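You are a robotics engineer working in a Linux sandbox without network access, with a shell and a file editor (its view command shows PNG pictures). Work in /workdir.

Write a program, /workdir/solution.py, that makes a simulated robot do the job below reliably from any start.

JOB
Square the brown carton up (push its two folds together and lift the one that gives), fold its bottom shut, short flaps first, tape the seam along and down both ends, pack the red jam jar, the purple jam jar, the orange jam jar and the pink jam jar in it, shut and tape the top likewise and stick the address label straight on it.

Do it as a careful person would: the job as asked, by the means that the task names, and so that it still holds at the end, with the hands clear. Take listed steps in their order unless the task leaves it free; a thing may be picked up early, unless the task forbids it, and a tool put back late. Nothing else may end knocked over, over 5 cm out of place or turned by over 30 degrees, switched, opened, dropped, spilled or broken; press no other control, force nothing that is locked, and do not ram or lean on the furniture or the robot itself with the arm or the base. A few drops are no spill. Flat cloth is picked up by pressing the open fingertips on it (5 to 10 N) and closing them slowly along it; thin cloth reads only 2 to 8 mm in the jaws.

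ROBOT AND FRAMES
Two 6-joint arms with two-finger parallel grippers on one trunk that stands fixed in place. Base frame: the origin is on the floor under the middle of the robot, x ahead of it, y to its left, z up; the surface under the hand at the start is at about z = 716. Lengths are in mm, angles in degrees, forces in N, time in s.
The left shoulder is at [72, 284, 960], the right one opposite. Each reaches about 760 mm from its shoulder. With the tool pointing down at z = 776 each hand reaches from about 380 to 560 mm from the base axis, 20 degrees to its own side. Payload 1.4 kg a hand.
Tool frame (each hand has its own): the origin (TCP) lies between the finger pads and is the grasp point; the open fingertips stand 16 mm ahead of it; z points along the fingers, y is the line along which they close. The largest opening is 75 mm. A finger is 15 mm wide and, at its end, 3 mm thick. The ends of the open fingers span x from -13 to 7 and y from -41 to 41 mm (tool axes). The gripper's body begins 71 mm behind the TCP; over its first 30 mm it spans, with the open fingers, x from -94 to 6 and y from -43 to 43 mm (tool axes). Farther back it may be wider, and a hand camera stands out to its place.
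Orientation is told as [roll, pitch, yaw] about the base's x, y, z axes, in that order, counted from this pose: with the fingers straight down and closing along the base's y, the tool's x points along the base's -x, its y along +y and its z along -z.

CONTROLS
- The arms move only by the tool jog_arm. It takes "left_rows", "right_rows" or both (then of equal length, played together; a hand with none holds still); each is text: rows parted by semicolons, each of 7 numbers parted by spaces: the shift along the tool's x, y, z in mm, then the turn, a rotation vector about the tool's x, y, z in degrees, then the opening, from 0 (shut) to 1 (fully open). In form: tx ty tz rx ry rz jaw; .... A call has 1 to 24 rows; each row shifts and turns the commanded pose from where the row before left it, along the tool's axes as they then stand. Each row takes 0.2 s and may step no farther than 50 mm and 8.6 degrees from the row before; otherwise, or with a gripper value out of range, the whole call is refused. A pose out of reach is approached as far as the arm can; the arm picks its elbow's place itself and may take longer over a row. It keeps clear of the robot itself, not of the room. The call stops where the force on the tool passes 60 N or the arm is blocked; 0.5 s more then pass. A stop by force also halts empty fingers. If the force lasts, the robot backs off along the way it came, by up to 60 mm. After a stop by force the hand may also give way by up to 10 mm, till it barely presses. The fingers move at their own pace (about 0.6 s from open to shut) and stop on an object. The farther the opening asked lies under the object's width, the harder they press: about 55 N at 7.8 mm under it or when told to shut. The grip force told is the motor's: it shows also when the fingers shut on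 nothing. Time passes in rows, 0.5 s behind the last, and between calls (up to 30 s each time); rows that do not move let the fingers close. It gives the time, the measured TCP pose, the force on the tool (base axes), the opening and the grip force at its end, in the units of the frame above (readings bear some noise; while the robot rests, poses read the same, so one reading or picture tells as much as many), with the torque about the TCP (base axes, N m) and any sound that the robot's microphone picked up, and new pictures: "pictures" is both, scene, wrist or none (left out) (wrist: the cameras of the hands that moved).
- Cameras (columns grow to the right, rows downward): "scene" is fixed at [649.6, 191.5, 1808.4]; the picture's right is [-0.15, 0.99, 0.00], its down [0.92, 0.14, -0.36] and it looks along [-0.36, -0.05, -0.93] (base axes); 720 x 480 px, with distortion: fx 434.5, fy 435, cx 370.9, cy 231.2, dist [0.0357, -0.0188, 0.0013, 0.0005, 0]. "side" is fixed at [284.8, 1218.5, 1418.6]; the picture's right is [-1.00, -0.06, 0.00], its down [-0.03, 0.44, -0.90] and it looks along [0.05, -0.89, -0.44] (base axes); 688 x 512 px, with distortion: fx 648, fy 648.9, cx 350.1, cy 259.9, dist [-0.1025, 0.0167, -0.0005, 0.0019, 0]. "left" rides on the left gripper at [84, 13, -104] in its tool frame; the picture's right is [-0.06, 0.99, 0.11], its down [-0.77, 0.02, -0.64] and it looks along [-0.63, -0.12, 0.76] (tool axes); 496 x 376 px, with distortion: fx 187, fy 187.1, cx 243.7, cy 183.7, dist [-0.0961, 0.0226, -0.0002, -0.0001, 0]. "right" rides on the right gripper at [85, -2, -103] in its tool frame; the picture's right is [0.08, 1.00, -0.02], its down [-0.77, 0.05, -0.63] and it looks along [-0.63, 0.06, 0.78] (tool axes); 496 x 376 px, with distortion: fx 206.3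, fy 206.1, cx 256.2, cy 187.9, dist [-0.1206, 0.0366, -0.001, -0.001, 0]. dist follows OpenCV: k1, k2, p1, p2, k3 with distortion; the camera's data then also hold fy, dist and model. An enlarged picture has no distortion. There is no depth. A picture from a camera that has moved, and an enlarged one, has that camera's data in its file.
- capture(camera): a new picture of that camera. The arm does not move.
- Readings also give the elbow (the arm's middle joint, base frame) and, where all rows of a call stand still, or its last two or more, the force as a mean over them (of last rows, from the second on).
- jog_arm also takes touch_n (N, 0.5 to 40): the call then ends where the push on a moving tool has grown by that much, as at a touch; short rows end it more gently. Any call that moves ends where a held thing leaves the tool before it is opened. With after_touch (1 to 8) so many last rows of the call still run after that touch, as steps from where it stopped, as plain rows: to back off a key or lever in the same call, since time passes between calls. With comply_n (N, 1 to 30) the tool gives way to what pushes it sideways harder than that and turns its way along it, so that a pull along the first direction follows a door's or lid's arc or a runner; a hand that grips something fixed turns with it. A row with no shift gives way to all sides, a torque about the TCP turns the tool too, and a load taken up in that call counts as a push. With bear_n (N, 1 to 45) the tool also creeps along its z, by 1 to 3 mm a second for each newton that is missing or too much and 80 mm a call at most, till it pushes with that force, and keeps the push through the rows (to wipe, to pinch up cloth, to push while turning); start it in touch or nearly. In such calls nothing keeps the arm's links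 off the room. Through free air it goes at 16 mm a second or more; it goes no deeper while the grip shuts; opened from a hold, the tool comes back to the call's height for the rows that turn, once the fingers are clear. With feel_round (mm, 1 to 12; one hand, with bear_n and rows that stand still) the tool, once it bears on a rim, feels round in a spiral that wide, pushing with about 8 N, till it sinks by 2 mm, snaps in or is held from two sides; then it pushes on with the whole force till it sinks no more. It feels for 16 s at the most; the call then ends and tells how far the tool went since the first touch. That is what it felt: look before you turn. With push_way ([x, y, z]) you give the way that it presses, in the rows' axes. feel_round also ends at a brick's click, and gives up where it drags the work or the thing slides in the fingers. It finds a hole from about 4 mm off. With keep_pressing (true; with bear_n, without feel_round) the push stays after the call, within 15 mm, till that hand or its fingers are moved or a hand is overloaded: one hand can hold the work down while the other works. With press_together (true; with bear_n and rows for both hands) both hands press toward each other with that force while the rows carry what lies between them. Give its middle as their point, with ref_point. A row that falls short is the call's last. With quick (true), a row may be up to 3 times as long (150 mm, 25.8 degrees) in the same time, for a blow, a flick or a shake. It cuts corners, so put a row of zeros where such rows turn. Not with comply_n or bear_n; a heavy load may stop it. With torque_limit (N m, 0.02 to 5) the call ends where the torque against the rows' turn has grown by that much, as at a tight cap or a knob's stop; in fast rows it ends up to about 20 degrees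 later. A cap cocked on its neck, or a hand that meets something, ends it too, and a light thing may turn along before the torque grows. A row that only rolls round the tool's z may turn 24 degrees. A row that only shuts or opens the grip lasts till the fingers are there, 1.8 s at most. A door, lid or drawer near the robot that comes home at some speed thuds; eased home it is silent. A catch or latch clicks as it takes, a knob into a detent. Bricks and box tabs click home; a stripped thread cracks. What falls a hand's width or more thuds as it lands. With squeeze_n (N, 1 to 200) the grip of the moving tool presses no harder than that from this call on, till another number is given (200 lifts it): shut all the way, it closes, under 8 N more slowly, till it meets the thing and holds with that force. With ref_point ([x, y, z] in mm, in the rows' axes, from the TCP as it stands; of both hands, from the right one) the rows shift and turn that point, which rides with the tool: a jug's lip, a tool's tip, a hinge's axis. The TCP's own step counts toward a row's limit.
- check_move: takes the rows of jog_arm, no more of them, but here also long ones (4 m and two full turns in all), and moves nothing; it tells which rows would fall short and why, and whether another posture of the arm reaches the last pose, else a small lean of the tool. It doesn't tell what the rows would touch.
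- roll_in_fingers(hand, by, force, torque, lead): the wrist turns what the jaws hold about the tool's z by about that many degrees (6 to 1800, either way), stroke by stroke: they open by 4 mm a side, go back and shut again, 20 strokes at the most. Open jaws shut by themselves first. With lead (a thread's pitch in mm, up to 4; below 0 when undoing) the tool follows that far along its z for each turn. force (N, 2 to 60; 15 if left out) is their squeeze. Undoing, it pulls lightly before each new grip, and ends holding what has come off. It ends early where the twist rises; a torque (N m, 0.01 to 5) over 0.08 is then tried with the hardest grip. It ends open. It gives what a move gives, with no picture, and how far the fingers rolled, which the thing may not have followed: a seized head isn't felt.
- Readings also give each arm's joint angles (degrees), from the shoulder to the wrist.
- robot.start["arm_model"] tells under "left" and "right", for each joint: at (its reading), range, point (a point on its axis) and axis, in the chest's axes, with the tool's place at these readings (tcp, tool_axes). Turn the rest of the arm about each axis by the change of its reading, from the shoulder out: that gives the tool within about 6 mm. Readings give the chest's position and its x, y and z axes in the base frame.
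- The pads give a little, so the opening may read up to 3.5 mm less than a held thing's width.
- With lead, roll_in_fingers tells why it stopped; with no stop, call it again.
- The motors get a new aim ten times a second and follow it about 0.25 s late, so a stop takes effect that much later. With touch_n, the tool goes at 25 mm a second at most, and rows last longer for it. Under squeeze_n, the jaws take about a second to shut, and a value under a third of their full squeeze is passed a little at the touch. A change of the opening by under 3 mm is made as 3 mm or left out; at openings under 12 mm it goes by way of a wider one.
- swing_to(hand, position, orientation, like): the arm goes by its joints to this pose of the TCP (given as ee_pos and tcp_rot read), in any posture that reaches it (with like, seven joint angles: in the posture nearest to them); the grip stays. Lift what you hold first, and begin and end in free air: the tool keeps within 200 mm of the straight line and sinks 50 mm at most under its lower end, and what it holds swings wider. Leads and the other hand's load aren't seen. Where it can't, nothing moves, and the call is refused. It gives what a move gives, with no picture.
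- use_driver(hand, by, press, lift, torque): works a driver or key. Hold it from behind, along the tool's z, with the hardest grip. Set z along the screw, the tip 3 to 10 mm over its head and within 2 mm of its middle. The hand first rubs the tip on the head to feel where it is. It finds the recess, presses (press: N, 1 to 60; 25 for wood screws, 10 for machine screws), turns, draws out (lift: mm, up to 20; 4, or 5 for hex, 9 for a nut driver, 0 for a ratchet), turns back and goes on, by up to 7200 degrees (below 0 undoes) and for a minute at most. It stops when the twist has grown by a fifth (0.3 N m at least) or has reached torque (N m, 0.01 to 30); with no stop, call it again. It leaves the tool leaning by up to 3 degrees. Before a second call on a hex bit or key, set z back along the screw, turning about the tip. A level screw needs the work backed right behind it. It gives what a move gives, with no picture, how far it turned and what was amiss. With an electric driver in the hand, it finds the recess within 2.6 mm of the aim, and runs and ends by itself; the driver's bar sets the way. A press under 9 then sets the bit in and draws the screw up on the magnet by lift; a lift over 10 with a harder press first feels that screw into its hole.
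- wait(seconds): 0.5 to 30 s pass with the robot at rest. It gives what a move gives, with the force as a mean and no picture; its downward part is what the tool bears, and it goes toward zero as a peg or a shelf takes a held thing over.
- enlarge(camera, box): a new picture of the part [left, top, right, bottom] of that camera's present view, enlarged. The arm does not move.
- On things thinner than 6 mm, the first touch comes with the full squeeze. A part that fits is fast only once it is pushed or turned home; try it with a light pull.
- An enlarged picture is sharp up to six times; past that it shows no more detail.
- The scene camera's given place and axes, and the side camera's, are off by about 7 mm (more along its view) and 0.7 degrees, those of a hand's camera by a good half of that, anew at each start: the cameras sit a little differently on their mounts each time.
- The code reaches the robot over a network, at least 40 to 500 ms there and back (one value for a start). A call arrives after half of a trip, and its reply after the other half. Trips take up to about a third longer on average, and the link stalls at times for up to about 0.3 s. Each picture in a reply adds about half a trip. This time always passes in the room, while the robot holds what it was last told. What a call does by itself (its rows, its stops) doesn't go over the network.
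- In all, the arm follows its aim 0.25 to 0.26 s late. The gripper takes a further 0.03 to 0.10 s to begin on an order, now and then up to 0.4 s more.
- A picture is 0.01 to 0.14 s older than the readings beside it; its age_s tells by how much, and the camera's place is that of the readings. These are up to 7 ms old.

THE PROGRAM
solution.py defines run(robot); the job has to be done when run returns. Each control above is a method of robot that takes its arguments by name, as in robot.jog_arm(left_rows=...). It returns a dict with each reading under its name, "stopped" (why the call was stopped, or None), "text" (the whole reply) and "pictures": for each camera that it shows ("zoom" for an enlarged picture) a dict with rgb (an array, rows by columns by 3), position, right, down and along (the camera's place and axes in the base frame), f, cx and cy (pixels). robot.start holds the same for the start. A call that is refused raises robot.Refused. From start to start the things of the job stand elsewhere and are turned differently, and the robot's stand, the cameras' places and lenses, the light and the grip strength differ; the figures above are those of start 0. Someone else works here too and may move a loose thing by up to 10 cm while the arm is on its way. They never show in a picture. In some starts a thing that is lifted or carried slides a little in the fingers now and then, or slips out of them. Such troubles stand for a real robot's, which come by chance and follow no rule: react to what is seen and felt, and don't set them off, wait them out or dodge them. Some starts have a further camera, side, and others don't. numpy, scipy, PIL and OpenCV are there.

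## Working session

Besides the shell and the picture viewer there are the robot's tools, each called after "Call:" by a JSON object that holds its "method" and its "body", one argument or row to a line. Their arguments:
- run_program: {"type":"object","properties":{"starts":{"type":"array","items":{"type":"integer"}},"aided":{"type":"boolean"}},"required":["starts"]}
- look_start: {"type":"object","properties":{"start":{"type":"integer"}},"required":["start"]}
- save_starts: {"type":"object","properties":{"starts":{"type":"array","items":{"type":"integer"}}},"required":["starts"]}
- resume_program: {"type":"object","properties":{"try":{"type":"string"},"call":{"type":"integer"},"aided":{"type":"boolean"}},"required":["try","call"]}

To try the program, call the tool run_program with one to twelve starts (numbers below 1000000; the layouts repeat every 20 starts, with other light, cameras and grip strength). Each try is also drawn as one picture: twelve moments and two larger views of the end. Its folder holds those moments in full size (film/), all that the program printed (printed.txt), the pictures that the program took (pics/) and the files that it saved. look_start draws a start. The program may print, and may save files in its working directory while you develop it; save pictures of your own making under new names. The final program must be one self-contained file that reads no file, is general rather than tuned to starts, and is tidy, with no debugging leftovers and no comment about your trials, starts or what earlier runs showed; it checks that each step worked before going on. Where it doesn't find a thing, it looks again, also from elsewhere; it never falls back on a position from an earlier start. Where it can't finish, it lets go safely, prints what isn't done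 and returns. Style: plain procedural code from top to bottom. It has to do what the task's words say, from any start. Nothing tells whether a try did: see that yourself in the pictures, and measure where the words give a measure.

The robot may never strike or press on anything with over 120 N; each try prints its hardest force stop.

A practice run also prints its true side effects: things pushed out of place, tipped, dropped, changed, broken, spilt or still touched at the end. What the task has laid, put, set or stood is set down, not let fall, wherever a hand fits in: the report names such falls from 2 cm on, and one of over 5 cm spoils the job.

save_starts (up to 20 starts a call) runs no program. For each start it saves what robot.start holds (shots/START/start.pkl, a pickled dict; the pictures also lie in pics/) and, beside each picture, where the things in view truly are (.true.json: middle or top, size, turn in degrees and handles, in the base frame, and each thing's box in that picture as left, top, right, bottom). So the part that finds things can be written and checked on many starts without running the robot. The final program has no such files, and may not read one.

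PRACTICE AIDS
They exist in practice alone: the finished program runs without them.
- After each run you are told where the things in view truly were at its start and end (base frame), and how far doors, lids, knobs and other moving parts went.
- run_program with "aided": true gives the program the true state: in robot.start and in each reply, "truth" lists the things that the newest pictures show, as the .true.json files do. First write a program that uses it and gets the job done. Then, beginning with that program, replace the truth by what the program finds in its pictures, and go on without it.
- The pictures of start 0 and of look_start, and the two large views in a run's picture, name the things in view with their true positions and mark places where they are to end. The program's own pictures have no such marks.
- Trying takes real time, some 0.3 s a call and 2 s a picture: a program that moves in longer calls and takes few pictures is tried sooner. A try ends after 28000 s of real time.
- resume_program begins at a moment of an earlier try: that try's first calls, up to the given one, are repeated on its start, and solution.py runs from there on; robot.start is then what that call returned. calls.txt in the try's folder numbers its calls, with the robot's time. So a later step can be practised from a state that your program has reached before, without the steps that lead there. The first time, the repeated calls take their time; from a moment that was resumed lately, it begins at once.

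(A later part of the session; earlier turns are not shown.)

Call:
{"method": "run_program", "body": {
  "starts": [163,191,193,174,175,176,177,178,179,181,182,210]
}}

```text
start 163: the program ran to its end; ended at 1554 s after 660 calls; force stops 0; side effects: none; picture: runs/127_start163/film.png
truly, at the start (base frame, mm): brown carton middle [342.0, 13.0, 728.0], turned -113.0 degrees; jam jar middle [354.0, -365.0, 765.0], turned 19.0 degrees; brown carton inside top [303.0, 30.0, 805.0], turned -113.0 degrees; jam jar middle [258.0, -346.0, 765.0], turned 100.0 degrees; jam jar middle [233.0, -450.0, 765.0], turned -85.0 degrees; jam jar middle [310.0, -450.0, 765.0], turned -69.0 degrees; address label middle [369.0, 368.0, 802.0], turned -103.0 degrees; brown carton left bottom flap middle [276.0, 69.0, 735.0], turned to 0.0 degrees (shut 90.0, open 0.0); brown carton front bottom flap middle [263.0, 47.0, 728.0], turned to 0.0 degrees (shut 90.0, open 0.0); brown carton left wall middle [352.0, 36.0, 735.0], turned to 2.0 degrees (shut 90.0, open 0.0); brown carton back bottom flap middle [203.0, -90.0, 737.0], turned to 0.0 degrees (shut 90.0, open 0.0); brown carton back wall middle [282.0, -125.0, 737.0], turned to 178.0 degrees (shut 90.0, open 0.0); brown carton left top flap middle [427.0, 3.0, 735.0], turned to 0.0 degrees (shut 90.0, open 0.0); brown carton right wall middle [272.0, -148.0, 731.0], turned to 2.0 degrees (shut 90.0, open 0.0); brown carton front top flap middle [421.0, -22.0, 728.0], turned to 0.0 degrees (shut 90.0, open 0.0); brown carton back top flap middle [361.0, -159.0, 737.0], turned to 0.0 degrees (shut 90.0, open 0.0)
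truly, at the end (base frame, mm): brown carton middle [357.0, 33.0, 776.0], turned 34.0 degrees; jam jar middle [418.0, 22.0, 767.0], turned -41.0 degrees; brown carton inside top [400.0, -30.0, 734.0], turned 34.0 degrees; jam jar middle [456.0, -32.0, 767.0], turned -70.0 degrees; jam jar middle [381.0, -82.0, 767.0], turned 49.0 degrees; address label middle [392.0, -5.0, 827.0], turned 125.0 degrees; hand towel middle [150.0, -846.0, 887.0], its own corners [[-3.0, -1072.0, 887.0], [296.0, -1070.0, 887.0], [296.0, -628.0, 887.0], [-2.0, -630.0, 887.0]], 100% lying open; soap bar drawer middle [180.0, -783.0, 782.0], slid to 0.0 (shut 0.0, open 270.0); jar tray middle [278.0, -410.0, 733.0], turned -106.0 degrees
truly, parts that move: brown carton left bottom flap turns from 90 (shut) to 0 (open) degrees: 0 at the start, -0.3 to 98.9 on the way, 89.7 at the end; brown carton front bottom flap turns from 90 (shut) to 0 (open) degrees: 0 at the start, -0.5 to 90.3 on the way, 90 at the end; brown carton left wall turns from 90 (shut) to 0 (open) degrees: 2 at the start, 2 to 134.9 on the way, 88.7 at the end; brown carton back bottom flap turns from 90 (shut) to 0 (open) degrees: 0 at the start, -68.6 to 90.3 on the way, 90 at the end; brown carton back wall turns from 90 (shut) to 0 (open) degrees: 178 at the start, 45.1 to 178 on the way, 91.3 at the end; brown carton left top flap turns from 90 (shut) to 0 (open) degrees: 0 at the start, -3.3 to 96.9 on the way, 89.8 at the end; brown carton right wall turns from 90 (shut) to 0 (open) degrees: 2 at the start, 2 to 134.9 on the way, 88.7 at the end; brown carton front top flap turns from 90 (shut) to 0 (open) degrees: 0 at the start, -21.9 to 90.3 on the way, 90.1 at the end
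Could not shut and tape the bottom: the long flap has slipped from the finger.
Could not turn the carton over: the carton has slipped from the fingers.
The carton is packed, taped and labelled.

start 191: the program ran to its end; ended at 1340 s after 593 calls; force stops 0; side effects: none; picture: runs/127_start191/film.png
truly, at the start (base frame, mm): brown carton middle [348.0, 9.0, 730.0], turned -93.0 degrees; jam jar middle [367.0, -402.0, 765.0], turned 61.0 degrees; brown carton inside top [306.0, 11.0, 807.0], turned -93.0 degrees; jam jar middle [301.0, -464.0, 765.0], turned 128.0 degrees; jam jar middle [327.0, -524.0, 765.0], turned -150.0 degrees; jam jar middle [400.0, -490.0, 765.0], turned -28.0 degrees; address label middle [375.0, 349.0, 803.0], turned -93.0 degrees; label feeder middle [401.0, 348.0, 766.0], turned -93.0 degrees; red tape gun middle [370.0, 208.0, 757.0], turned -20.0 degrees; jar tray middle [350.0, -479.0, 734.0], turned -149.0 degrees; brown carton right wall middle [338.0, -166.0, 732.0], turned to 2.0 degrees (shut 90.0, open 0.0); brown carton right bottom flap middle [256.0, -162.0, 732.0], turned to -0.0 degrees (shut 90.0, open 0.0); brown carton back wall middle [340.0, -141.0, 739.0], turned to 178.0 degrees (shut 90.0, open 0.0); brown carton back bottom flap middle [253.0, -136.0, 739.0], turned to 0.0 degrees (shut 90.0, open 0.0); brown carton left bottom flap middle [267.0, 38.0, 736.0], turned to 0.0 degrees (shut 90.0, open 0.0); brown carton left wall middle [349.0, 34.0, 736.0], turned to 2.0 degrees (shut 90.0, open 0.0)
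truly, at the end (base frame, mm): brown carton middle [445.0, -109.0, 778.0], turned -136.0 degrees; jam jar middle [400.0, 4.0, 767.0], turned 15.0 degrees; brown carton inside top [392.0, -54.0, 736.0], turned -136.0 degrees; jam jar middle [448.0, -44.0, 767.0], turned -50.0 degrees; jam jar middle [335.0, -58.0, 767.0], turned 164.0 degrees; jam jar middle [386.0, -110.0, 767.0], turned 107.0 degrees; address label middle [371.0, -29.0, 829.0], turned 134.0 degrees; hand towel middle [155.0, -862.0, 889.0], its own corners [[0.0, -1087.0, 889.0], [299.0, -1088.0, 889.0], [304.0, -645.0, 889.0], [5.0, -644.0, 889.0]], 100% lying open; soap bar drawer middle [186.0, -799.0, 784.0], slid to 0.0 (shut 0.0, open 270.0); jar tray middle [350.0, -479.0, 734.0], turned -149.0 degrees
truly, parts that move: brown carton right wall turns from 90 (shut) to 0 (open) degrees: 2 at the start, 2 to 107.1 on the way, 91.3 at the end; brown carton right bottom flap turns from 90 (shut) to 0 (open) degrees: -0 at the start, -0.3 to 98 on the way, 89.7 at the end; brown carton back wall turns from 90 (shut) to 0 (open) degrees: 178 at the start, 45 to 178 on the way, 88.7 at the end; brown carton back bottom flap turns from 90 (shut) to 0 (open) degrees: 0 at the start, -77.3 to 90.3 on the way, 90 at the end; brown carton left bottom flap turns from 90 (shut) to 0 (open) degrees: 0 at the start, -3.1 to 98.7 on the way, 89.7 at the end; brown carton left wall turns from 90 (shut) to 0 (open) degrees: 2 at the start, 2 to 135 on the way, 91.3 at the end; soap bar drawer slides from 0 (shut) to 270 (open) mm: 0 at the start, 0 to 0 on the way, 0 at the end; brown carton back top flap turns from 90 (shut) to 0 (open) degrees: 0 at the start, -0.6 to 90.3 on the way, 90.1 at the end
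The carton is packed, taped and labelled.

start 193: the program ran to its end; ended at 1399 s after 682 calls; force stops 1, the hardest at 60 N; side effects: none; picture: runs/127_start193/film.png
truly, at the start (base frame, mm): brown carton middle [337.0, 91.0, 714.0], turned -99.0 degrees; jam jar middle [455.0, -335.0, 751.0], turned 73.0 degrees; brown carton inside top [295.0, 97.0, 790.0], turned -99.0 degrees; jam jar middle [413.0, -236.0, 751.0], turned 63.0 degrees; jam jar middle [391.0, -371.0, 751.0], turned 72.0 degrees; jam jar middle [347.0, -274.0, 751.0], turned -46.0 degrees; address label middle [362.0, 433.0, 787.0], turned -83.0 degrees; jar tray middle [402.0, -309.0, 718.0], turned 113.0 degrees; brown carton left bottom flap middle [259.0, 129.0, 720.0], turned to 0.0 degrees (shut 90.0, open 0.0); brown carton front bottom flap middle [252.0, 104.0, 714.0], turned to 0.0 degrees (shut 90.0, open 0.0); brown carton back bottom flap middle [228.0, -44.0, 723.0], turned to 0.0 degrees (shut 90.0, open 0.0); brown carton left wall middle [341.0, 115.0, 720.0], turned to 2.0 degrees (shut 90.0, open 0.0); brown carton back wall middle [313.0, -57.0, 723.0], turned to 178.0 degrees (shut 90.0, open 0.0); brown carton right top flap middle [390.0, -95.0, 716.0], turned to -0.0 degrees (shut 90.0, open 0.0); brown carton right wall middle [309.0, -82.0, 716.0], turned to 2.0 degrees (shut 90.0, open 0.0); brown carton back top flap middle [398.0, -71.0, 723.0], turned to 0.0 degrees (shut 90.0, open 0.0)
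truly, at the end (base frame, mm): brown carton middle [351.0, 78.0, 762.0], turned 37.0 degrees; jam jar middle [415.0, 74.0, 753.0], turned 21.0 degrees; brown carton inside top [397.0, 17.0, 720.0], turned 37.0 degrees; jam jar middle [456.0, 19.0, 753.0], turned -170.0 degrees; jam jar middle [342.0, 19.0, 753.0], turned 19.0 degrees; jam jar middle [385.0, -38.0, 753.0], turned 81.0 degrees; address label middle [376.0, 39.0, 813.0], turned 126.0 degrees; hand towel middle [179.0, -790.0, 873.0], its own corners [[31.0, -1019.0, 873.0], [330.0, -1011.0, 873.0], [322.0, -569.0, 873.0], [23.0, -577.0, 873.0]], 100% lying open; soap bar drawer middle [209.0, -726.0, 767.0], slid to 0.0 (shut 0.0, open 270.0); label feeder middle [388.0, 461.0, 749.0], turned -79.0 degrees
truly, parts that move: brown carton left bottom flap turns from 90 (shut) to 0 (open) degrees: 0 at the start, 0 to 114 on the way, 89.7 at the end; brown carton front bottom flap turns from 90 (shut) to 0 (open) degrees: 0 at the start, -5 to 90.3 on the way, 90 at the end; brown carton back bottom flap turns from 90 (shut) to 0 (open) degrees: 0 at the start, -76.7 to 90.3 on the way, 90 at the end; brown carton left wall turns from 90 (shut) to 0 (open) degrees: 2 at the start, 2 to 101.8 on the way, 87.5 at the end; brown carton back wall turns from 90 (shut) to 0 (open) degrees: 178 at the start, 49 to 178 on the way, 92.5 at the end; brown carton right top flap turns from 90 (shut) to 0 (open) degrees: -0 at the start, -3.6 to 102.4 on the way, 89.8 at the end; brown carton right wall turns from 90 (shut) to 0 (open) degrees: 2 at the start, 2 to 131 on the way, 87.5 at the end; brown carton back top flap turns from 90 (shut) to 0 (open) degrees: 0 at the start, -8.1 to 90.3 on the way, 89.1 at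 the end
Could not square the carton up: row 1 (row 1: the arm would meet the other arm; short by 26.0 mm and 7.0 degrees).
Could not square the carton up: stopped in row 5 (left hand): the force on the tool passed its limit at 60 N (the readings are from after the stop); the commanded pose is now the measured one.
The carton is packed, taped and labelled.

start 174: the program ran to its end; ended at 1203 s after 573 calls; force stops 0; side effects: none; picture: runs/127_start174/film.png
truly, at the start (base frame, mm): brown carton middle [450.0, 0.0, 717.0], turned -75.0 degrees; jam jar middle [528.0, -445.0, 753.0], turned 168.0 degrees; brown carton inside top [409.0, -10.0, 794.0], turned -75.0 degrees; jam jar middle [460.0, -366.0, 753.0], turned -82.0 degrees; jam jar middle [366.0, -404.0, 753.0], turned -10.0 degrees; jam jar middle [414.0, -466.0, 753.0], turned -165.0 degrees; address label middle [540.0, 400.0, 790.0], turned -119.0 degrees; label feeder middle [563.0, 387.0, 753.0], turned -119.0 degrees; red tape gun middle [476.0, 210.0, 744.0], turned 16.0 degrees; jar tray middle [447.0, -422.0, 721.0], turned -161.0 degrees; hand towel middle [360.0, -872.0, 876.0], its own corners [[221.0, -1107.0, 876.0], [519.0, -1088.0, 876.0], [495.0, -646.0, 876.0], [196.0, -665.0, 876.0]], 100% lying open; soap bar drawer middle [387.0, -807.0, 771.0], slid to 0.0 (shut 0.0, open 270.0)
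truly, at the end (base frame, mm): brown carton middle [488.0, -86.0, 765.0], turned -149.0 degrees; jam jar middle [466.0, 28.0, 755.0], turned 49.0 degrees; brown carton inside top [448.0, -20.0, 723.0], turned -149.0 degrees; jam jar middle [502.0, -30.0, 755.0], turned 40.0 degrees; jam jar middle [390.0, -18.0, 755.0], turned -44.0 degrees; jam jar middle [425.0, -75.0, 755.0], turned -44.0 degrees; address label middle [436.0, 0.0, 817.0], turned 120.0 degrees; hand towel middle [360.0, -872.0, 876.0], its own corners [[221.0, -1107.0, 876.0], [519.0, -1088.0, 876.0], [495.0, -646.0, 876.0], [196.0, -665.0, 876.0]], 100% lying open; soap bar drawer middle [387.0, -807.0, 771.0], slid to 0.0 (shut 0.0, open 270.0)
truly, parts that move: soap bar drawer slides from 0 (shut) to 270 (open) mm: 0 at the start, 0 to 0 on the way, 0 at the end; brown carton left bottom flap turns from 90 (shut) to 0 (open) degrees: 0 at the start, -3.1 to 97 on the way, 89.7 at the end; brown carton left wall turns from 90 (shut) to 0 (open) degrees: 2 at the start, 2 to 135 on the way, 89.4 at the end; brown carton front bottom flap turns from 90 (shut) to 0 (open) degrees: 0 at the start, -0.1 to 90.7 on the way, 90 at the end; brown carton left top flap turns from 90 (shut) to 0 (open) degrees: 0 at the start, -0.5 to 100.3 on the way, 89.7 at the end; brown carton front top flap turns from 90 (shut) to 0 (open) degrees: 0 at the start, -0.4 to 90.3 on the way, 88.7 at the end; brown carton right wall turns from 90 (shut) to 0 (open) degrees: 2 at the start, 2 to 135 on the way, 89.4 at the end; brown carton right bottom flap turns from 90 (shut) to 0 (open) degrees: -0 at the start, -0.7 to 97.8 on the way, 89.7 at the end
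The carton is packed, taped and labelled.

start 175: the program ran to its end; ended at 1271 s after 655 calls; force stops 0; side effects: none; picture: runs/127_start175/film.png
truly, at the start (base frame, mm): brown carton middle [504.0, 59.0, 712.0], turned -69.0 degrees; jam jar middle [512.0, -391.0, 751.0], turned 128.0 degrees; brown carton inside top [465.0, 44.0, 789.0], turned -69.0 degrees; jam jar middle [527.0, -306.0, 751.0], turned 171.0 degrees; jam jar middle [579.0, -408.0, 751.0], turned -90.0 degrees; jam jar middle [616.0, -310.0, 751.0], turned 141.0 degrees; address label middle [539.0, 456.0, 786.0], turned -97.0 degrees; hand towel middle [331.0, -786.0, 871.0], its own corners [[180.0, -1014.0, 871.0], [479.0, -1009.0, 871.0], [476.0, -567.0, 871.0], [177.0, -572.0, 871.0]], 100% lying open; red tape gun middle [488.0, 292.0, 739.0], turned -2.0 degrees; label feeder middle [565.0, 453.0, 748.0], turned -97.0 degrees; soap bar drawer middle [361.0, -723.0, 766.0], slid to 0.0 (shut 0.0, open 270.0)
truly, at the end (base frame, mm): brown carton middle [491.0, -75.0, 760.0], turned -149.0 degrees; jam jar middle [475.0, 42.0, 754.0], turned 89.0 degrees; brown carton inside top [451.0, -9.0, 718.0], turned -149.0 degrees; jam jar middle [512.0, -17.0, 754.0], turned -43.0 degrees; jam jar middle [394.0, 1.0, 754.0], turned 108.0 degrees; jam jar middle [432.0, -64.0, 754.0], turned 20.0 degrees; address label middle [439.0, 14.0, 810.0], turned 121.0 degrees; hand towel middle [331.0, -786.0, 871.0], its own corners [[180.0, -1014.0, 871.0], [479.0, -1009.0, 871.0], [476.0, -567.0, 871.0], [177.0, -572.0, 871.0]], 100% lying open; soap bar drawer middle [361.0, -723.0, 766.0], slid to 0.0 (shut 0.0, open 270.0)
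truly, parts that move: soap bar drawer slides from 0 (shut) to 270 (open) mm: 0 at the start, 0 to 0 on the way, 0 at the end; moth block drawer slides from 0 (shut) to 270 (open) mm: 0 at the start, 0 to 0 on the way, 0 at the end; brown carton left bottom flap turns from 90 (shut) to 0 (open) degrees: 0 at the start, -2.7 to 101.6 on the way, 89.7 at the end; brown carton back bottom flap turns from 90 (shut) to 0 (open) degrees: 0 at the start, -70.5 to 90.3 on the way, 90 at the end; brown carton right bottom flap turns from 90 (shut) to 0 (open) degrees: -0 at the start, -0 to 103.9 on the way, 89.7 at the end; brown carton front bottom flap turns from 90 (shut) to 0 (open) degrees: 0 at the start, -1.3 to 90.3 on the way, 90 at the end; brown carton left wall turns from 90 (shut) to 0 (open) degrees: 2 at the start, 2 to 135 on the way, 90.1 at the end; brown carton back wall turns from 90 (shut) to 0 (open) degrees: 178 at the start, 45 to 178 on the way, 89.9 at the end
Could not shut and tape the bottom: stopped in row 1 (left hand): the held thing left the tool; the commanded pose is now the measured one.
Could not turn the carton over: the carton has slipped from the fingers.
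Could not turn the carton over: the carton has slipped from the fingers.
The carton is packed, taped and labelled.

start 176: the program ran to its end; ended at 1151 s after 588 calls; force stops 0; side effects: none; picture: runs/127_start176/film.png
truly, at the start (base frame, mm): brown carton middle [426.0, -1.0, 713.0], turned -97.0 degrees; jam jar middle [434.0, -439.0, 752.0], turned -117.0 degrees; brown carton inside top [384.0, 4.0, 790.0], turned -97.0 degrees; jam jar middle [483.0, -496.0, 752.0], turned -125.0 degrees; jam jar middle [472.0, -367.0, 752.0], turned -178.0 degrees; jam jar middle [518.0, -426.0, 752.0], turned -24.0 degrees; address label middle [551.0, 404.0, 786.0], turned -108.0 degrees; brown carton left bottom flap middle [347.0, 35.0, 719.0], turned to 0.0 degrees (shut 90.0, open 0.0); brown carton front bottom flap middle [340.0, 10.0, 713.0], turned to 0.0 degrees (shut 90.0, open 0.0); brown carton left wall middle [429.0, 24.0, 719.0], turned to 2.0 degrees (shut 90.0, open 0.0); brown carton back bottom flap middle [321.0, -139.0, 722.0], turned to 0.0 degrees (shut 90.0, open 0.0); hand towel middle [345.0, -856.0, 872.0], its own corners [[203.0, -1089.0, 872.0], [501.0, -1073.0, 872.0], [482.0, -631.0, 872.0], [184.0, -647.0, 872.0]], 100% lying open; soap bar drawer middle [373.0, -791.0, 767.0], slid to 0.0 (shut 0.0, open 270.0); brown carton right bottom flap middle [322.0, -164.0, 715.0], turned to -0.0 degrees (shut 90.0, open 0.0); brown carton back wall middle [407.0, -150.0, 722.0], turned to 178.0 degrees (shut 90.0, open 0.0); brown carton left top flap middle [511.0, 13.0, 719.0], turned to 0.0 degrees (shut 90.0, open 0.0)
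truly, at the end (base frame, mm): brown carton middle [476.0, -100.0, 761.0], turned -145.0 degrees; jam jar middle [449.0, 20.0, 754.0], turned -113.0 degrees; brown carton inside top [432.0, -37.0, 719.0], turned -145.0 degrees; jam jar middle [489.0, -37.0, 754.0], turned -35.0 degrees; jam jar middle [375.0, -30.0, 754.0], turned 150.0 degrees; jam jar middle [417.0, -89.0, 754.0], turned 101.0 degrees; address label middle [412.0, -15.0, 811.0], turned 125.0 degrees; hand towel middle [345.0, -856.0, 872.0], its own corners [[203.0, -1089.0, 872.0], [501.0, -1073.0, 872.0], [482.0, -631.0, 872.0], [184.0, -647.0, 872.0]], 100% lying open; soap bar drawer middle [373.0, -791.0, 767.0], slid to 0.0 (shut 0.0, open 270.0)
truly, parts that move: brown carton left bottom flap turns from 90 (shut) to 0 (open) degrees: 0 at the start, -2.7 to 99.4 on the way, 89.7 at the end; brown carton front bottom flap turns from 90 (shut) to 0 (open) degrees: 0 at the start, -1.1 to 90.7 on the way, 90 at the end; brown carton left wall turns from 90 (shut) to 0 (open) degrees: 2 at the start, 2 to 135 on the way, 90.7 at the end; brown carton back bottom flap turns from 90 (shut) to 0 (open) degrees: 0 at the start, -65.9 to 90.3 on the way, 90 at the end; soap bar drawer slides from 0 (shut) to 270 (open) mm: 0 at the start, 0 to 0 on the way, 0 at the end; brown carton right bottom flap turns from 90 (shut) to 0 (open) degrees: -0 at the start, -0.1 to 102.5 on the way, 89.7 at the end; brown carton back wall turns from 90 (shut) to 0 (open) degrees: 178 at the start, 45 to 178 on the way, 89.3 at the end; brown carton left top flap turns from 90 (shut) to 0 (open) degrees: 0 at the start, -1.6 to 100.7 on the way, 89.8 at the end
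The carton is packed, taped and labelled.

start 177: the program ran to its end; ended at 1266 s after 578 calls; force stops 0; side effects: none; picture: runs/127_start177/film.png
truly, at the start (base frame, mm): jam jar middle [502.0, -402.0, 765.0], turned 76.0 degrees; brown carton inside top [371.0, -36.0, 803.0], turned -88.0 degrees; jam jar middle [464.0, -479.0, 765.0], turned 95.0 degrees; jam jar middle [534.0, -497.0, 765.0], turned -80.0 degrees; jam jar middle [436.0, -386.0, 765.0], turned 14.0 degrees; address label middle [367.0, 360.0, 799.0], turned -115.0 degrees; brown carton left bottom flap middle [330.0, -13.0, 732.0], turned to 0.0 degrees (shut 90.0, open 0.0); brown carton front bottom flap middle [327.0, -38.0, 726.0], turned to 0.0 degrees (shut 90.0, open 0.0); brown carton left wall middle [413.0, -10.0, 732.0], turned to 2.0 degrees (shut 90.0, open 0.0); brown carton right bottom flap middle [336.0, -213.0, 729.0], turned to -0.0 degrees (shut 90.0, open 0.0); brown carton back bottom flap middle [332.0, -188.0, 735.0], turned to 0.0 degrees (shut 90.0, open 0.0); brown carton right wall middle [419.0, -210.0, 729.0], turned to 2.0 degrees (shut 90.0, open 0.0); brown carton back wall middle [418.0, -185.0, 735.0], turned to 178.0 degrees (shut 90.0, open 0.0); brown carton left top flap middle [495.0, -8.0, 732.0], turned to 0.0 degrees (shut 90.0, open 0.0); brown carton front top flap middle [500.0, -33.0, 726.0], turned to 0.0 degrees (shut 90.0, open 0.0); jar tray middle [482.0, -443.0, 730.0], turned -171.0 degrees
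truly, at the end (base frame, mm): brown carton middle [466.0, -113.0, 774.0], turned -149.0 degrees; jam jar middle [447.0, 8.0, 767.0], turned 17.0 degrees; brown carton inside top [427.0, -47.0, 732.0], turned -149.0 degrees; jam jar middle [484.0, -52.0, 767.0], turned -144.0 degrees; jam jar middle [367.0, -36.0, 767.0], turned 134.0 degrees; jam jar middle [406.0, -99.0, 767.0], turned 135.0 degrees; address label middle [411.0, -21.0, 824.0], turned 121.0 degrees; hand towel middle [302.0, -889.0, 885.0], its own corners [[166.0, -1126.0, 885.0], [464.0, -1102.0, 885.0], [433.0, -661.0, 885.0], [135.0, -684.0, 885.0]], 100% lying open; soap bar drawer middle [328.0, -824.0, 780.0], slid to 0.0 (shut 0.0, open 270.0)
truly, parts that move: brown carton left bottom flap turns from 90 (shut) to 0 (open) degrees: 0 at the start, -2.9 to 99.4 on the way, 89.7 at the end; brown carton front bottom flap turns from 90 (shut) to 0 (open) degrees: 0 at the start, -1.1 to 90.3 on the way, 90 at the end; brown carton left wall turns from 90 (shut) to 0 (open) degrees: 2 at the start, 2 to 106 on the way, 90.6 at the end; brown carton right bottom flap turns from 90 (shut) to 0 (open) degrees: -0 at the start, -0.1 to 100.3 on the way, 89.7 at the end; brown carton back bottom flap turns from 90 (shut) to 0 (open) degrees: 0 at the start, -75.2 to 90.3 on the way, 90 at the end; brown carton right wall turns from 90 (shut) to 0 (open) degrees: 2 at the start, 2 to 135 on the way, 90.6 at the end; brown carton back wall turns from 90 (shut) to 0 (open) degrees: 178 at the start, 45 to 178 on the way, 89.4 at the end; brown carton left top flap turns from 90 (shut) to 0 (open) degrees: 0 at the start, -2.9 to 98.4 on the way, 89.7 at the end
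The carton is packed, taped and labelled.

start 178: the program ran to its end; ended at 1420 s after 590 calls; force stops 0; side effects: none; picture: runs/127_start178/film.png
truly, at the start (base frame, mm): brown carton middle [428.0, 98.0, 715.0], turned -111.0 degrees; jam jar middle [416.0, -338.0, 752.0], turned -123.0 degrees; brown carton inside top [389.0, 114.0, 792.0], turned -111.0 degrees; jam jar middle [388.0, -271.0, 752.0], turned -77.0 degrees; jam jar middle [461.0, -255.0, 752.0], turned -79.0 degrees; jam jar middle [513.0, -317.0, 752.0], turned -17.0 degrees; address label middle [495.0, 429.0, 789.0], turned -59.0 degrees; jar tray middle [438.0, -301.0, 720.0], turned -67.0 degrees; label feeder middle [517.0, 443.0, 751.0], turned -59.0 degrees; brown carton right top flap middle [441.0, -95.0, 718.0], turned to -0.0 degrees (shut 90.0, open 0.0); brown carton right wall middle [364.0, -65.0, 718.0], turned to 2.0 degrees (shut 90.0, open 0.0); brown carton back top flap middle [454.0, -73.0, 724.0], turned to 0.0 degrees (shut 90.0, open 0.0); brown carton back wall middle [374.0, -41.0, 724.0], turned to 178.0 degrees (shut 90.0, open 0.0); red tape gun middle [420.0, 277.0, 742.0], turned 2.0 degrees; brown carton right bottom flap middle [288.0, -35.0, 718.0], turned to -0.0 degrees (shut 90.0, open 0.0); brown carton back bottom flap middle [293.0, -10.0, 724.0], turned to 0.0 degrees (shut 90.0, open 0.0)
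truly, at the end (base frame, mm): brown carton middle [385.0, 34.0, 763.0], turned 27.0 degrees; jam jar middle [452.0, 10.0, 754.0], turned -149.0 degrees; brown carton inside top [419.0, -34.0, 721.0], turned 27.0 degrees; jam jar middle [484.0, -49.0, 754.0], turned 40.0 degrees; jam jar middle [362.0, -22.0, 754.0], turned -130.0 degrees; jam jar middle [395.0, -89.0, 754.0], turned 102.0 degrees; address label middle [409.0, -3.0, 814.0], turned -63.0 degrees; hand towel middle [301.0, -788.0, 874.0], its own corners [[158.0, -1021.0, 874.0], [457.0, -1006.0, 874.0], [439.0, -564.0, 874.0], [140.0, -578.0, 874.0]], 100% lying open; soap bar drawer middle [329.0, -723.0, 769.0], slid to 0.0 (shut 0.0, open 270.0)
truly, parts that move: brown carton right top flap turns from 90 (shut) to 0 (open) degrees: -0 at the start, -3.9 to 102.8 on the way, 89.7 at the end; brown carton right wall turns from 90 (shut) to 0 (open) degrees: 2 at the start, 2 to 92.3 on the way, 89 at the end; brown carton back top flap turns from 90 (shut) to 0 (open) degrees: 0 at the start, -0.9 to 90.3 on the way, 89.6 at the end; brown carton back wall turns from 90 (shut) to 0 (open) degrees: 178 at the start, 45 to 178 on the way, 91 at the end; brown carton right bottom flap turns from 90 (shut) to 0 (open) degrees: -0 at the start, -3.6 to 102.1 on the way, 89.7 at the end; brown carton back bottom flap turns from 90 (shut) to 0 (open) degrees: 0 at the start, -77.4 to 90.3 on the way, 90 at the end; soap bar drawer slides from 0 (shut) to 270 (open) mm: 0 at the start, 0 to 0 on the way, 0 at the end; brown carton left bottom flap turns from 90 (shut) to 0 (open) degrees: 0 at the start, 0 to 103.9 on the way, 89.7 at the end
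Could not turn the carton over: the carton has slipped from the fingers.
The carton is packed, taped and labelled.

start 179: the program ran to its end; ended at 1312 s after 578 calls; force stops 0; side effects: none; picture: runs/127_start179/film.png
truly, at the start (base frame, mm): brown carton middle [441.0, 152.0, 726.0], turned -85.0 degrees; jam jar middle [397.0, -208.0, 762.0], turned -114.0 degrees; brown carton inside top [399.0, 149.0, 803.0], turned -85.0 degrees; jam jar middle [423.0, -276.0, 762.0], turned 78.0 degrees; jam jar middle [462.0, -184.0, 762.0], turned -109.0 degrees; jam jar middle [492.0, -284.0, 762.0], turned -29.0 degrees; address label middle [448.0, 555.0, 800.0], turned -91.0 degrees; hand towel middle [390.0, -713.0, 885.0], its own corners [[259.0, -953.0, 885.0], [556.0, -923.0, 885.0], [516.0, -483.0, 885.0], [219.0, -512.0, 885.0]], 100% lying open; soap bar drawer middle [415.0, -647.0, 780.0], slid to 0.0 (shut 0.0, open 270.0); label feeder middle [474.0, 554.0, 762.0], turned -91.0 degrees; red tape gun middle [482.0, 372.0, 753.0], turned -6.0 degrees; jar tray middle [452.0, -242.0, 730.0], turned 117.0 degrees; brown carton left bottom flap middle [357.0, 171.0, 733.0], turned to 0.0 degrees (shut 90.0, open 0.0); brown carton front bottom flap middle [355.0, 145.0, 726.0], turned to 0.0 degrees (shut 90.0, open 0.0); brown carton left wall middle [439.0, 177.0, 733.0], turned to 2.0 degrees (shut 90.0, open 0.0)
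truly, at the end (base frame, mm): brown carton middle [406.0, 91.0, 774.0], turned 34.0 degrees; jam jar middle [464.0, 87.0, 764.0], turned 130.0 degrees; brown carton inside top [449.0, 27.0, 732.0], turned 34.0 degrees; jam jar middle [509.0, 23.0, 764.0], turned -157.0 degrees; jam jar middle [395.0, 39.0, 764.0], turned -165.0 degrees; jam jar middle [435.0, -24.0, 764.0], turned 94.0 degrees; address label middle [424.0, 47.0, 825.0], turned 124.0 degrees; hand towel middle [390.0, -713.0, 885.0], its own corners [[259.0, -953.0, 885.0], [556.0, -923.0, 885.0], [516.0, -483.0, 885.0], [219.0, -512.0, 885.0]], 100% lying open; soap bar drawer middle [415.0, -647.0, 780.0], slid to 0.0 (shut 0.0, open 270.0); label feeder middle [474.0, 554.0, 762.0], turned -91.0 degrees
truly, parts that move: soap bar drawer slides from 0 (shut) to 270 (open) mm: 0 at the start, 0 to 0 on the way, 0 at the end; brown carton left bottom flap turns from 90 (shut) to 0 (open) degrees: 0 at the start, 0 to 100.8 on the way, 89.7 at the end; brown carton front bottom flap turns from 90 (shut) to 0 (open) degrees: 0 at the start, -0.1 to 90.3 on the way, 90 at the end; brown carton left wall turns from 90 (shut) to 0 (open) degrees: 2 at the start, 2 to 98.2 on the way, 90.4 at the end; brown carton left top flap turns from 90 (shut) to 0 (open) degrees: 0 at the start, -1.1 to 101.4 on the way, 89.7 at the end; brown carton front top flap turns from 90 (shut) to 0 (open) degrees: 0 at the start, 0 to 90.3 on the way, 90 at the end; brown carton back bottom flap turns from 90 (shut) to 0 (open) degrees: 0 at the start, -60.8 to 90.3 on the way, 90 at the end; brown carton back wall turns from 90 (shut) to 0 (open) degrees: 178 at the start, 45 to 178 on the way, 89.6 at the end
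Could not turn the carton over: the carton has slipped from the fingers.
The carton is packed, taped and labelled.

start 181: the program ran to its end; ended at 1298 s after 627 calls; force stops 0; side effects: none; picture: runs/127_start181/film.png
truly, at the start (base frame, mm): brown carton middle [471.0, -79.0, 725.0], turned -97.0 degrees; jam jar middle [461.0, -507.0, 761.0], turned -11.0 degrees; brown carton inside top [430.0, -74.0, 802.0], turned -97.0 degrees; jam jar middle [385.0, -395.0, 761.0], turned -39.0 degrees; jam jar middle [359.0, -484.0, 761.0], turned 137.0 degrees; jam jar middle [467.0, -445.0, 761.0], turned 53.0 degrees; address label middle [544.0, 339.0, 799.0], turned -69.0 degrees; label feeder middle [568.0, 348.0, 761.0], turned -69.0 degrees; red tape gun middle [478.0, 178.0, 753.0], turned -3.0 degrees; hand towel middle [260.0, -883.0, 884.0], its own corners [[99.0, -1104.0, 884.0], [398.0, -1112.0, 884.0], [414.0, -670.0, 884.0], [116.0, -662.0, 884.0]], 100% lying open; jar tray middle [420.0, -450.0, 730.0], turned -25.0 degrees; soap bar drawer middle [293.0, -821.0, 779.0], slid to 0.0 (shut 0.0, open 270.0)
truly, at the end (base frame, mm): brown carton middle [476.0, -112.0, 773.0], turned -145.0 degrees; jam jar middle [454.0, 7.0, 763.0], turned 3.0 degrees; brown carton inside top [433.0, -49.0, 731.0], turned -145.0 degrees; jam jar middle [491.0, -49.0, 763.0], turned 85.0 degrees; jam jar middle [377.0, -40.0, 763.0], turned 79.0 degrees; jam jar middle [414.0, -99.0, 763.0], turned 176.0 degrees; address label middle [421.0, -20.0, 824.0], turned -54.0 degrees; hand towel middle [260.0, -883.0, 884.0], its own corners [[99.0, -1104.0, 884.0], [398.0, -1112.0, 884.0], [414.0, -670.0, 884.0], [116.0, -662.0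, 884.0]], 100% lying open; soap bar drawer middle [293.0, -821.0, 779.0], slid to 0.0 (shut 0.0, open 270.0)
truly, parts that move: soap bar drawer slides from 0 (shut) to 270 (open) mm: 0 at the start, 0 to 0 on the way, 0 at the end; brown carton right wall turns from 90 (shut) to 0 (open) degrees: 2 at the start, 2 to 135 on the way, 92 at the end; brown carton back wall turns from 90 (shut) to 0 (open) degrees: 178 at the start, 45 to 178 on the way, 88 at the end; brown carton right bottom flap turns from 90 (shut) to 0 (open) degrees: -0 at the start, -0.1 to 101.1 on the way, 89.7 at the end; brown carton right top flap turns from 90 (shut) to 0 (open) degrees: -0 at the start, -2.7 to 101.2 on the way, 89.7 at the end; brown carton back bottom flap turns from 90 (shut) to 0 (open) degrees: 0 at the start, -76.2 to 90.3 on the way, 90 at the end; brown carton back top flap turns from 90 (shut) to 0 (open) degrees: 0 at the start, -1.1 to 90.3 on the way, 90.1 at the end; brown carton left bottom flap turns from 90 (shut) to 0 (open) degrees: 0 at the start, -3.3 to 100.5 on the way, 89.7 at the end
Could not turn the carton over: the carton has slipped from the fingers.
Could not put the tape gun back: stopped in row 4 (left hand): the held thing left the tool; the commanded pose is now the measured one.
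The carton is packed, taped and labelled.

start 182: the program ran to its end; ended at 1370 s after 616 calls; force stops 0; side effects: none; picture: runs/127_start182/film.png
truly, at the start (base frame, mm): brown carton middle [499.0, 112.0, 720.0], turned -116.0 degrees; jam jar middle [361.0, -297.0, 760.0], turned 146.0 degrees; brown carton inside top [461.0, 131.0, 797.0], turned -116.0 degrees; jam jar middle [409.0, -232.0, 760.0], turned 15.0 degrees; jam jar middle [455.0, -356.0, 760.0], turned -19.0 degrees; jam jar middle [480.0, -281.0, 760.0], turned 119.0 degrees; address label middle [549.0, 507.0, 793.0], turned -115.0 degrees; brown carton right wall middle [424.0, -46.0, 723.0], turned to 2.0 degrees (shut 90.0, open 0.0); jar tray middle [424.0, -307.0, 724.0], turned 54.0 degrees; brown carton right bottom flap middle [350.0, -10.0, 723.0], turned to -0.0 degrees (shut 90.0, open 0.0); brown carton back wall middle [435.0, -23.0, 729.0], turned to 178.0 degrees (shut 90.0, open 0.0); brown carton right top flap middle [498.0, -81.0, 723.0], turned to -0.0 degrees (shut 90.0, open 0.0); brown carton back bottom flap middle [357.0, 14.0, 729.0], turned to 0.0 degrees (shut 90.0, open 0.0); brown carton back top flap middle [513.0, -60.0, 729.0], turned to 0.0 degrees (shut 90.0, open 0.0); label feeder middle [572.0, 495.0, 756.0], turned -115.0 degrees; red tape gun middle [530.0, 320.0, 747.0], turned 0.0 degrees
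truly, at the end (base frame, mm): brown carton middle [495.0, -46.0, 768.0], turned -140.0 degrees; jam jar middle [454.0, 66.0, 762.0], turned 96.0 degrees; brown carton inside top [445.0, 12.0, 726.0], turned -140.0 degrees; jam jar middle [501.0, 14.0, 762.0], turned 143.0 degrees; jam jar middle [390.0, 9.0, 762.0], turned -106.0 degrees; jam jar middle [434.0, -45.0, 762.0], turned -109.0 degrees; address label middle [429.0, 35.0, 819.0], turned 130.0 degrees; hand towel middle [296.0, -746.0, 879.0], its own corners [[135.0, -967.0, 879.0], [434.0, -975.0, 879.0], [450.0, -533.0, 879.0], [151.0, -525.0, 879.0]], 100% lying open; soap bar drawer middle [329.0, -684.0, 774.0], slid to 0.0 (shut 0.0, open 270.0)
truly, parts that move: brown carton right wall turns from 90 (shut) to 0 (open) degrees: 2 at the start, 2 to 135 on the way, 91.3 at the end; brown carton right bottom flap turns from 90 (shut) to 0 (open) degrees: -0 at the start, -0.3 to 99.2 on the way, 89.7 at the end; brown carton back wall turns from 90 (shut) to 0 (open) degrees: 178 at the start, 45 to 178 on the way, 88.7 at the end; brown carton right top flap turns from 90 (shut) to 0 (open) degrees: -0 at the start, -3.2 to 98.9 on the way, 89.8 at the end; brown carton back bottom flap turns from 90 (shut) to 0 (open) degrees: 0 at the start, -59.5 to 90.3 on the way, 90 at the end; brown carton back top flap turns from 90 (shut) to 0 (open) degrees: 0 at the start, -1.2 to 90.3 on the way, 90.1 at the end; soap bar drawer slides from 0 (shut) to 270 (open) mm: 0 at the start, 0 to 0 on the way, 0 at the end; moth block drawer slides from 0 (shut) to 270 (open) mm: 0 at the start, 0 to 0 on the way, 0 at the end
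Could not turn the carton over: the carton has slipped from the fingers.
Could not pack the red jam jar: stopped in row 8 (right hand): the held thing left the tool; the commanded pose is now the measured one.
The carton is packed, taped and labelled.

start 210: the program ran to its end; ended at 1083 s after 524 calls; force stops 0; side effects: none; picture: runs/127_start210/film.png
truly, at the start (base frame, mm): brown carton middle [360.0, 188.0, 722.0], turned -88.0 degrees; jam jar middle [407.0, -265.0, 759.0], turned -36.0 degrees; brown carton inside top [318.0, 187.0, 799.0], turned -88.0 degrees; jam jar middle [459.0, -202.0, 759.0], turned -87.0 degrees; jam jar middle [336.0, -184.0, 759.0], turned -140.0 degrees; jam jar middle [422.0, -131.0, 759.0], turned 127.0 degrees; address label middle [370.0, 560.0, 796.0], turned -51.0 degrees; jar tray middle [410.0, -191.0, 726.0], turned 132.0 degrees; brown carton right bottom flap middle [285.0, 10.0, 725.0], turned to -0.0 degrees (shut 90.0, open 0.0); brown carton back bottom flap middle [280.0, 35.0, 731.0], turned to 0.0 degrees (shut 90.0, open 0.0); brown carton back wall middle [366.0, 39.0, 731.0], turned to 178.0 degrees (shut 90.0, open 0.0); brown carton left bottom flap middle [277.0, 210.0, 729.0], turned to 0.0 degrees (shut 90.0, open 0.0); brown carton front bottom flap middle [274.0, 185.0, 722.0], turned to 0.0 degrees (shut 90.0, open 0.0); brown carton left wall middle [359.0, 214.0, 729.0], turned to 2.0 degrees (shut 90.0, open 0.0); brown carton back top flap middle [452.0, 42.0, 731.0], turned to 0.0 degrees (shut 90.0, open 0.0); brown carton left top flap middle [442.0, 217.0, 729.0], turned to 0.0 degrees (shut 90.0, open 0.0)
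truly, at the end (base frame, mm): brown carton middle [448.0, 23.0, 770.0], turned -141.0 degrees; jam jar middle [416.0, -254.0, 759.0], turned -48.0 degrees; brown carton inside top [399.0, 82.0, 728.0], turned -141.0 degrees; jam jar middle [479.0, -200.0, 759.0], turned -97.0 degrees; jam jar middle [361.0, -161.0, 759.0], turned -150.0 degrees; jam jar middle [458.0, -107.0, 754.0], turned 125.0 degrees; address label middle [370.0, 560.0, 796.0], turned -51.0 degrees; hand towel middle [337.0, -679.0, 881.0], its own corners [[210.0, -920.0, 881.0], [507.0, -886.0, 881.0], [460.0, -446.0, 881.0], [163.0, -480.0, 881.0]], 100% lying open; soap bar drawer middle [361.0, -612.0, 776.0], slid to 0.0 (shut 0.0, open 270.0); red tape gun middle [235.0, 549.0, 750.0], turned -60.0 degrees
truly, parts that move: brown carton right bottom flap turns from 90 (shut) to 0 (open) degrees: -0 at the start, -0.3 to 96.8 on the way, 89.9 at the end; brown carton back bottom flap turns from 90 (shut) to 0 (open) degrees: 0 at the start, -79.1 to 90.3 on the way, 90.2 at the end; brown carton back wall turns from 90 (shut) to 0 (open) degrees: 178 at the start, 45 to 178 on the way, 90.4 at the end; brown carton left bottom flap turns from 90 (shut) to 0 (open) degrees: 0 at the start, -2.7 to 97.2 on the way, 89.9 at the end; brown carton front bottom flap turns from 90 (shut) to 0 (open) degrees: 0 at the start, -0.3 to 90.7 on the way, 90.2 at the end; brown carton left wall turns from 90 (shut) to 0 (open) degrees: 2 at the start, 2 to 106.2 on the way, 89.6 at the end; brown carton back top flap turns from 90 (shut) to 0 (open) degrees: 0 at the start, 0 to 4.5 on the way, 1.4 at the end; brown carton left top flap turns from 90 (shut) to 0 (open) degrees: 0 at the start, -0.4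 to 0.1 on the way, -0.4 at the end
Could not pack the red jam jar: the set of jars was not found.
Could not pack the red jam jar: the set of jars was not found.
Could not pack the red jam jar: the set of jars was not found.
Could not pack the red jam jar: the set of jars was not found.
Could not pack the red jam jar: the set of jars was not found.
Not done: pack the red jam jar, pack the purple jam jar, pack the orange jam jar, pack the pink jam jar, shut and tape the top, put the tape gun back, lay the label on, press the label down.
```

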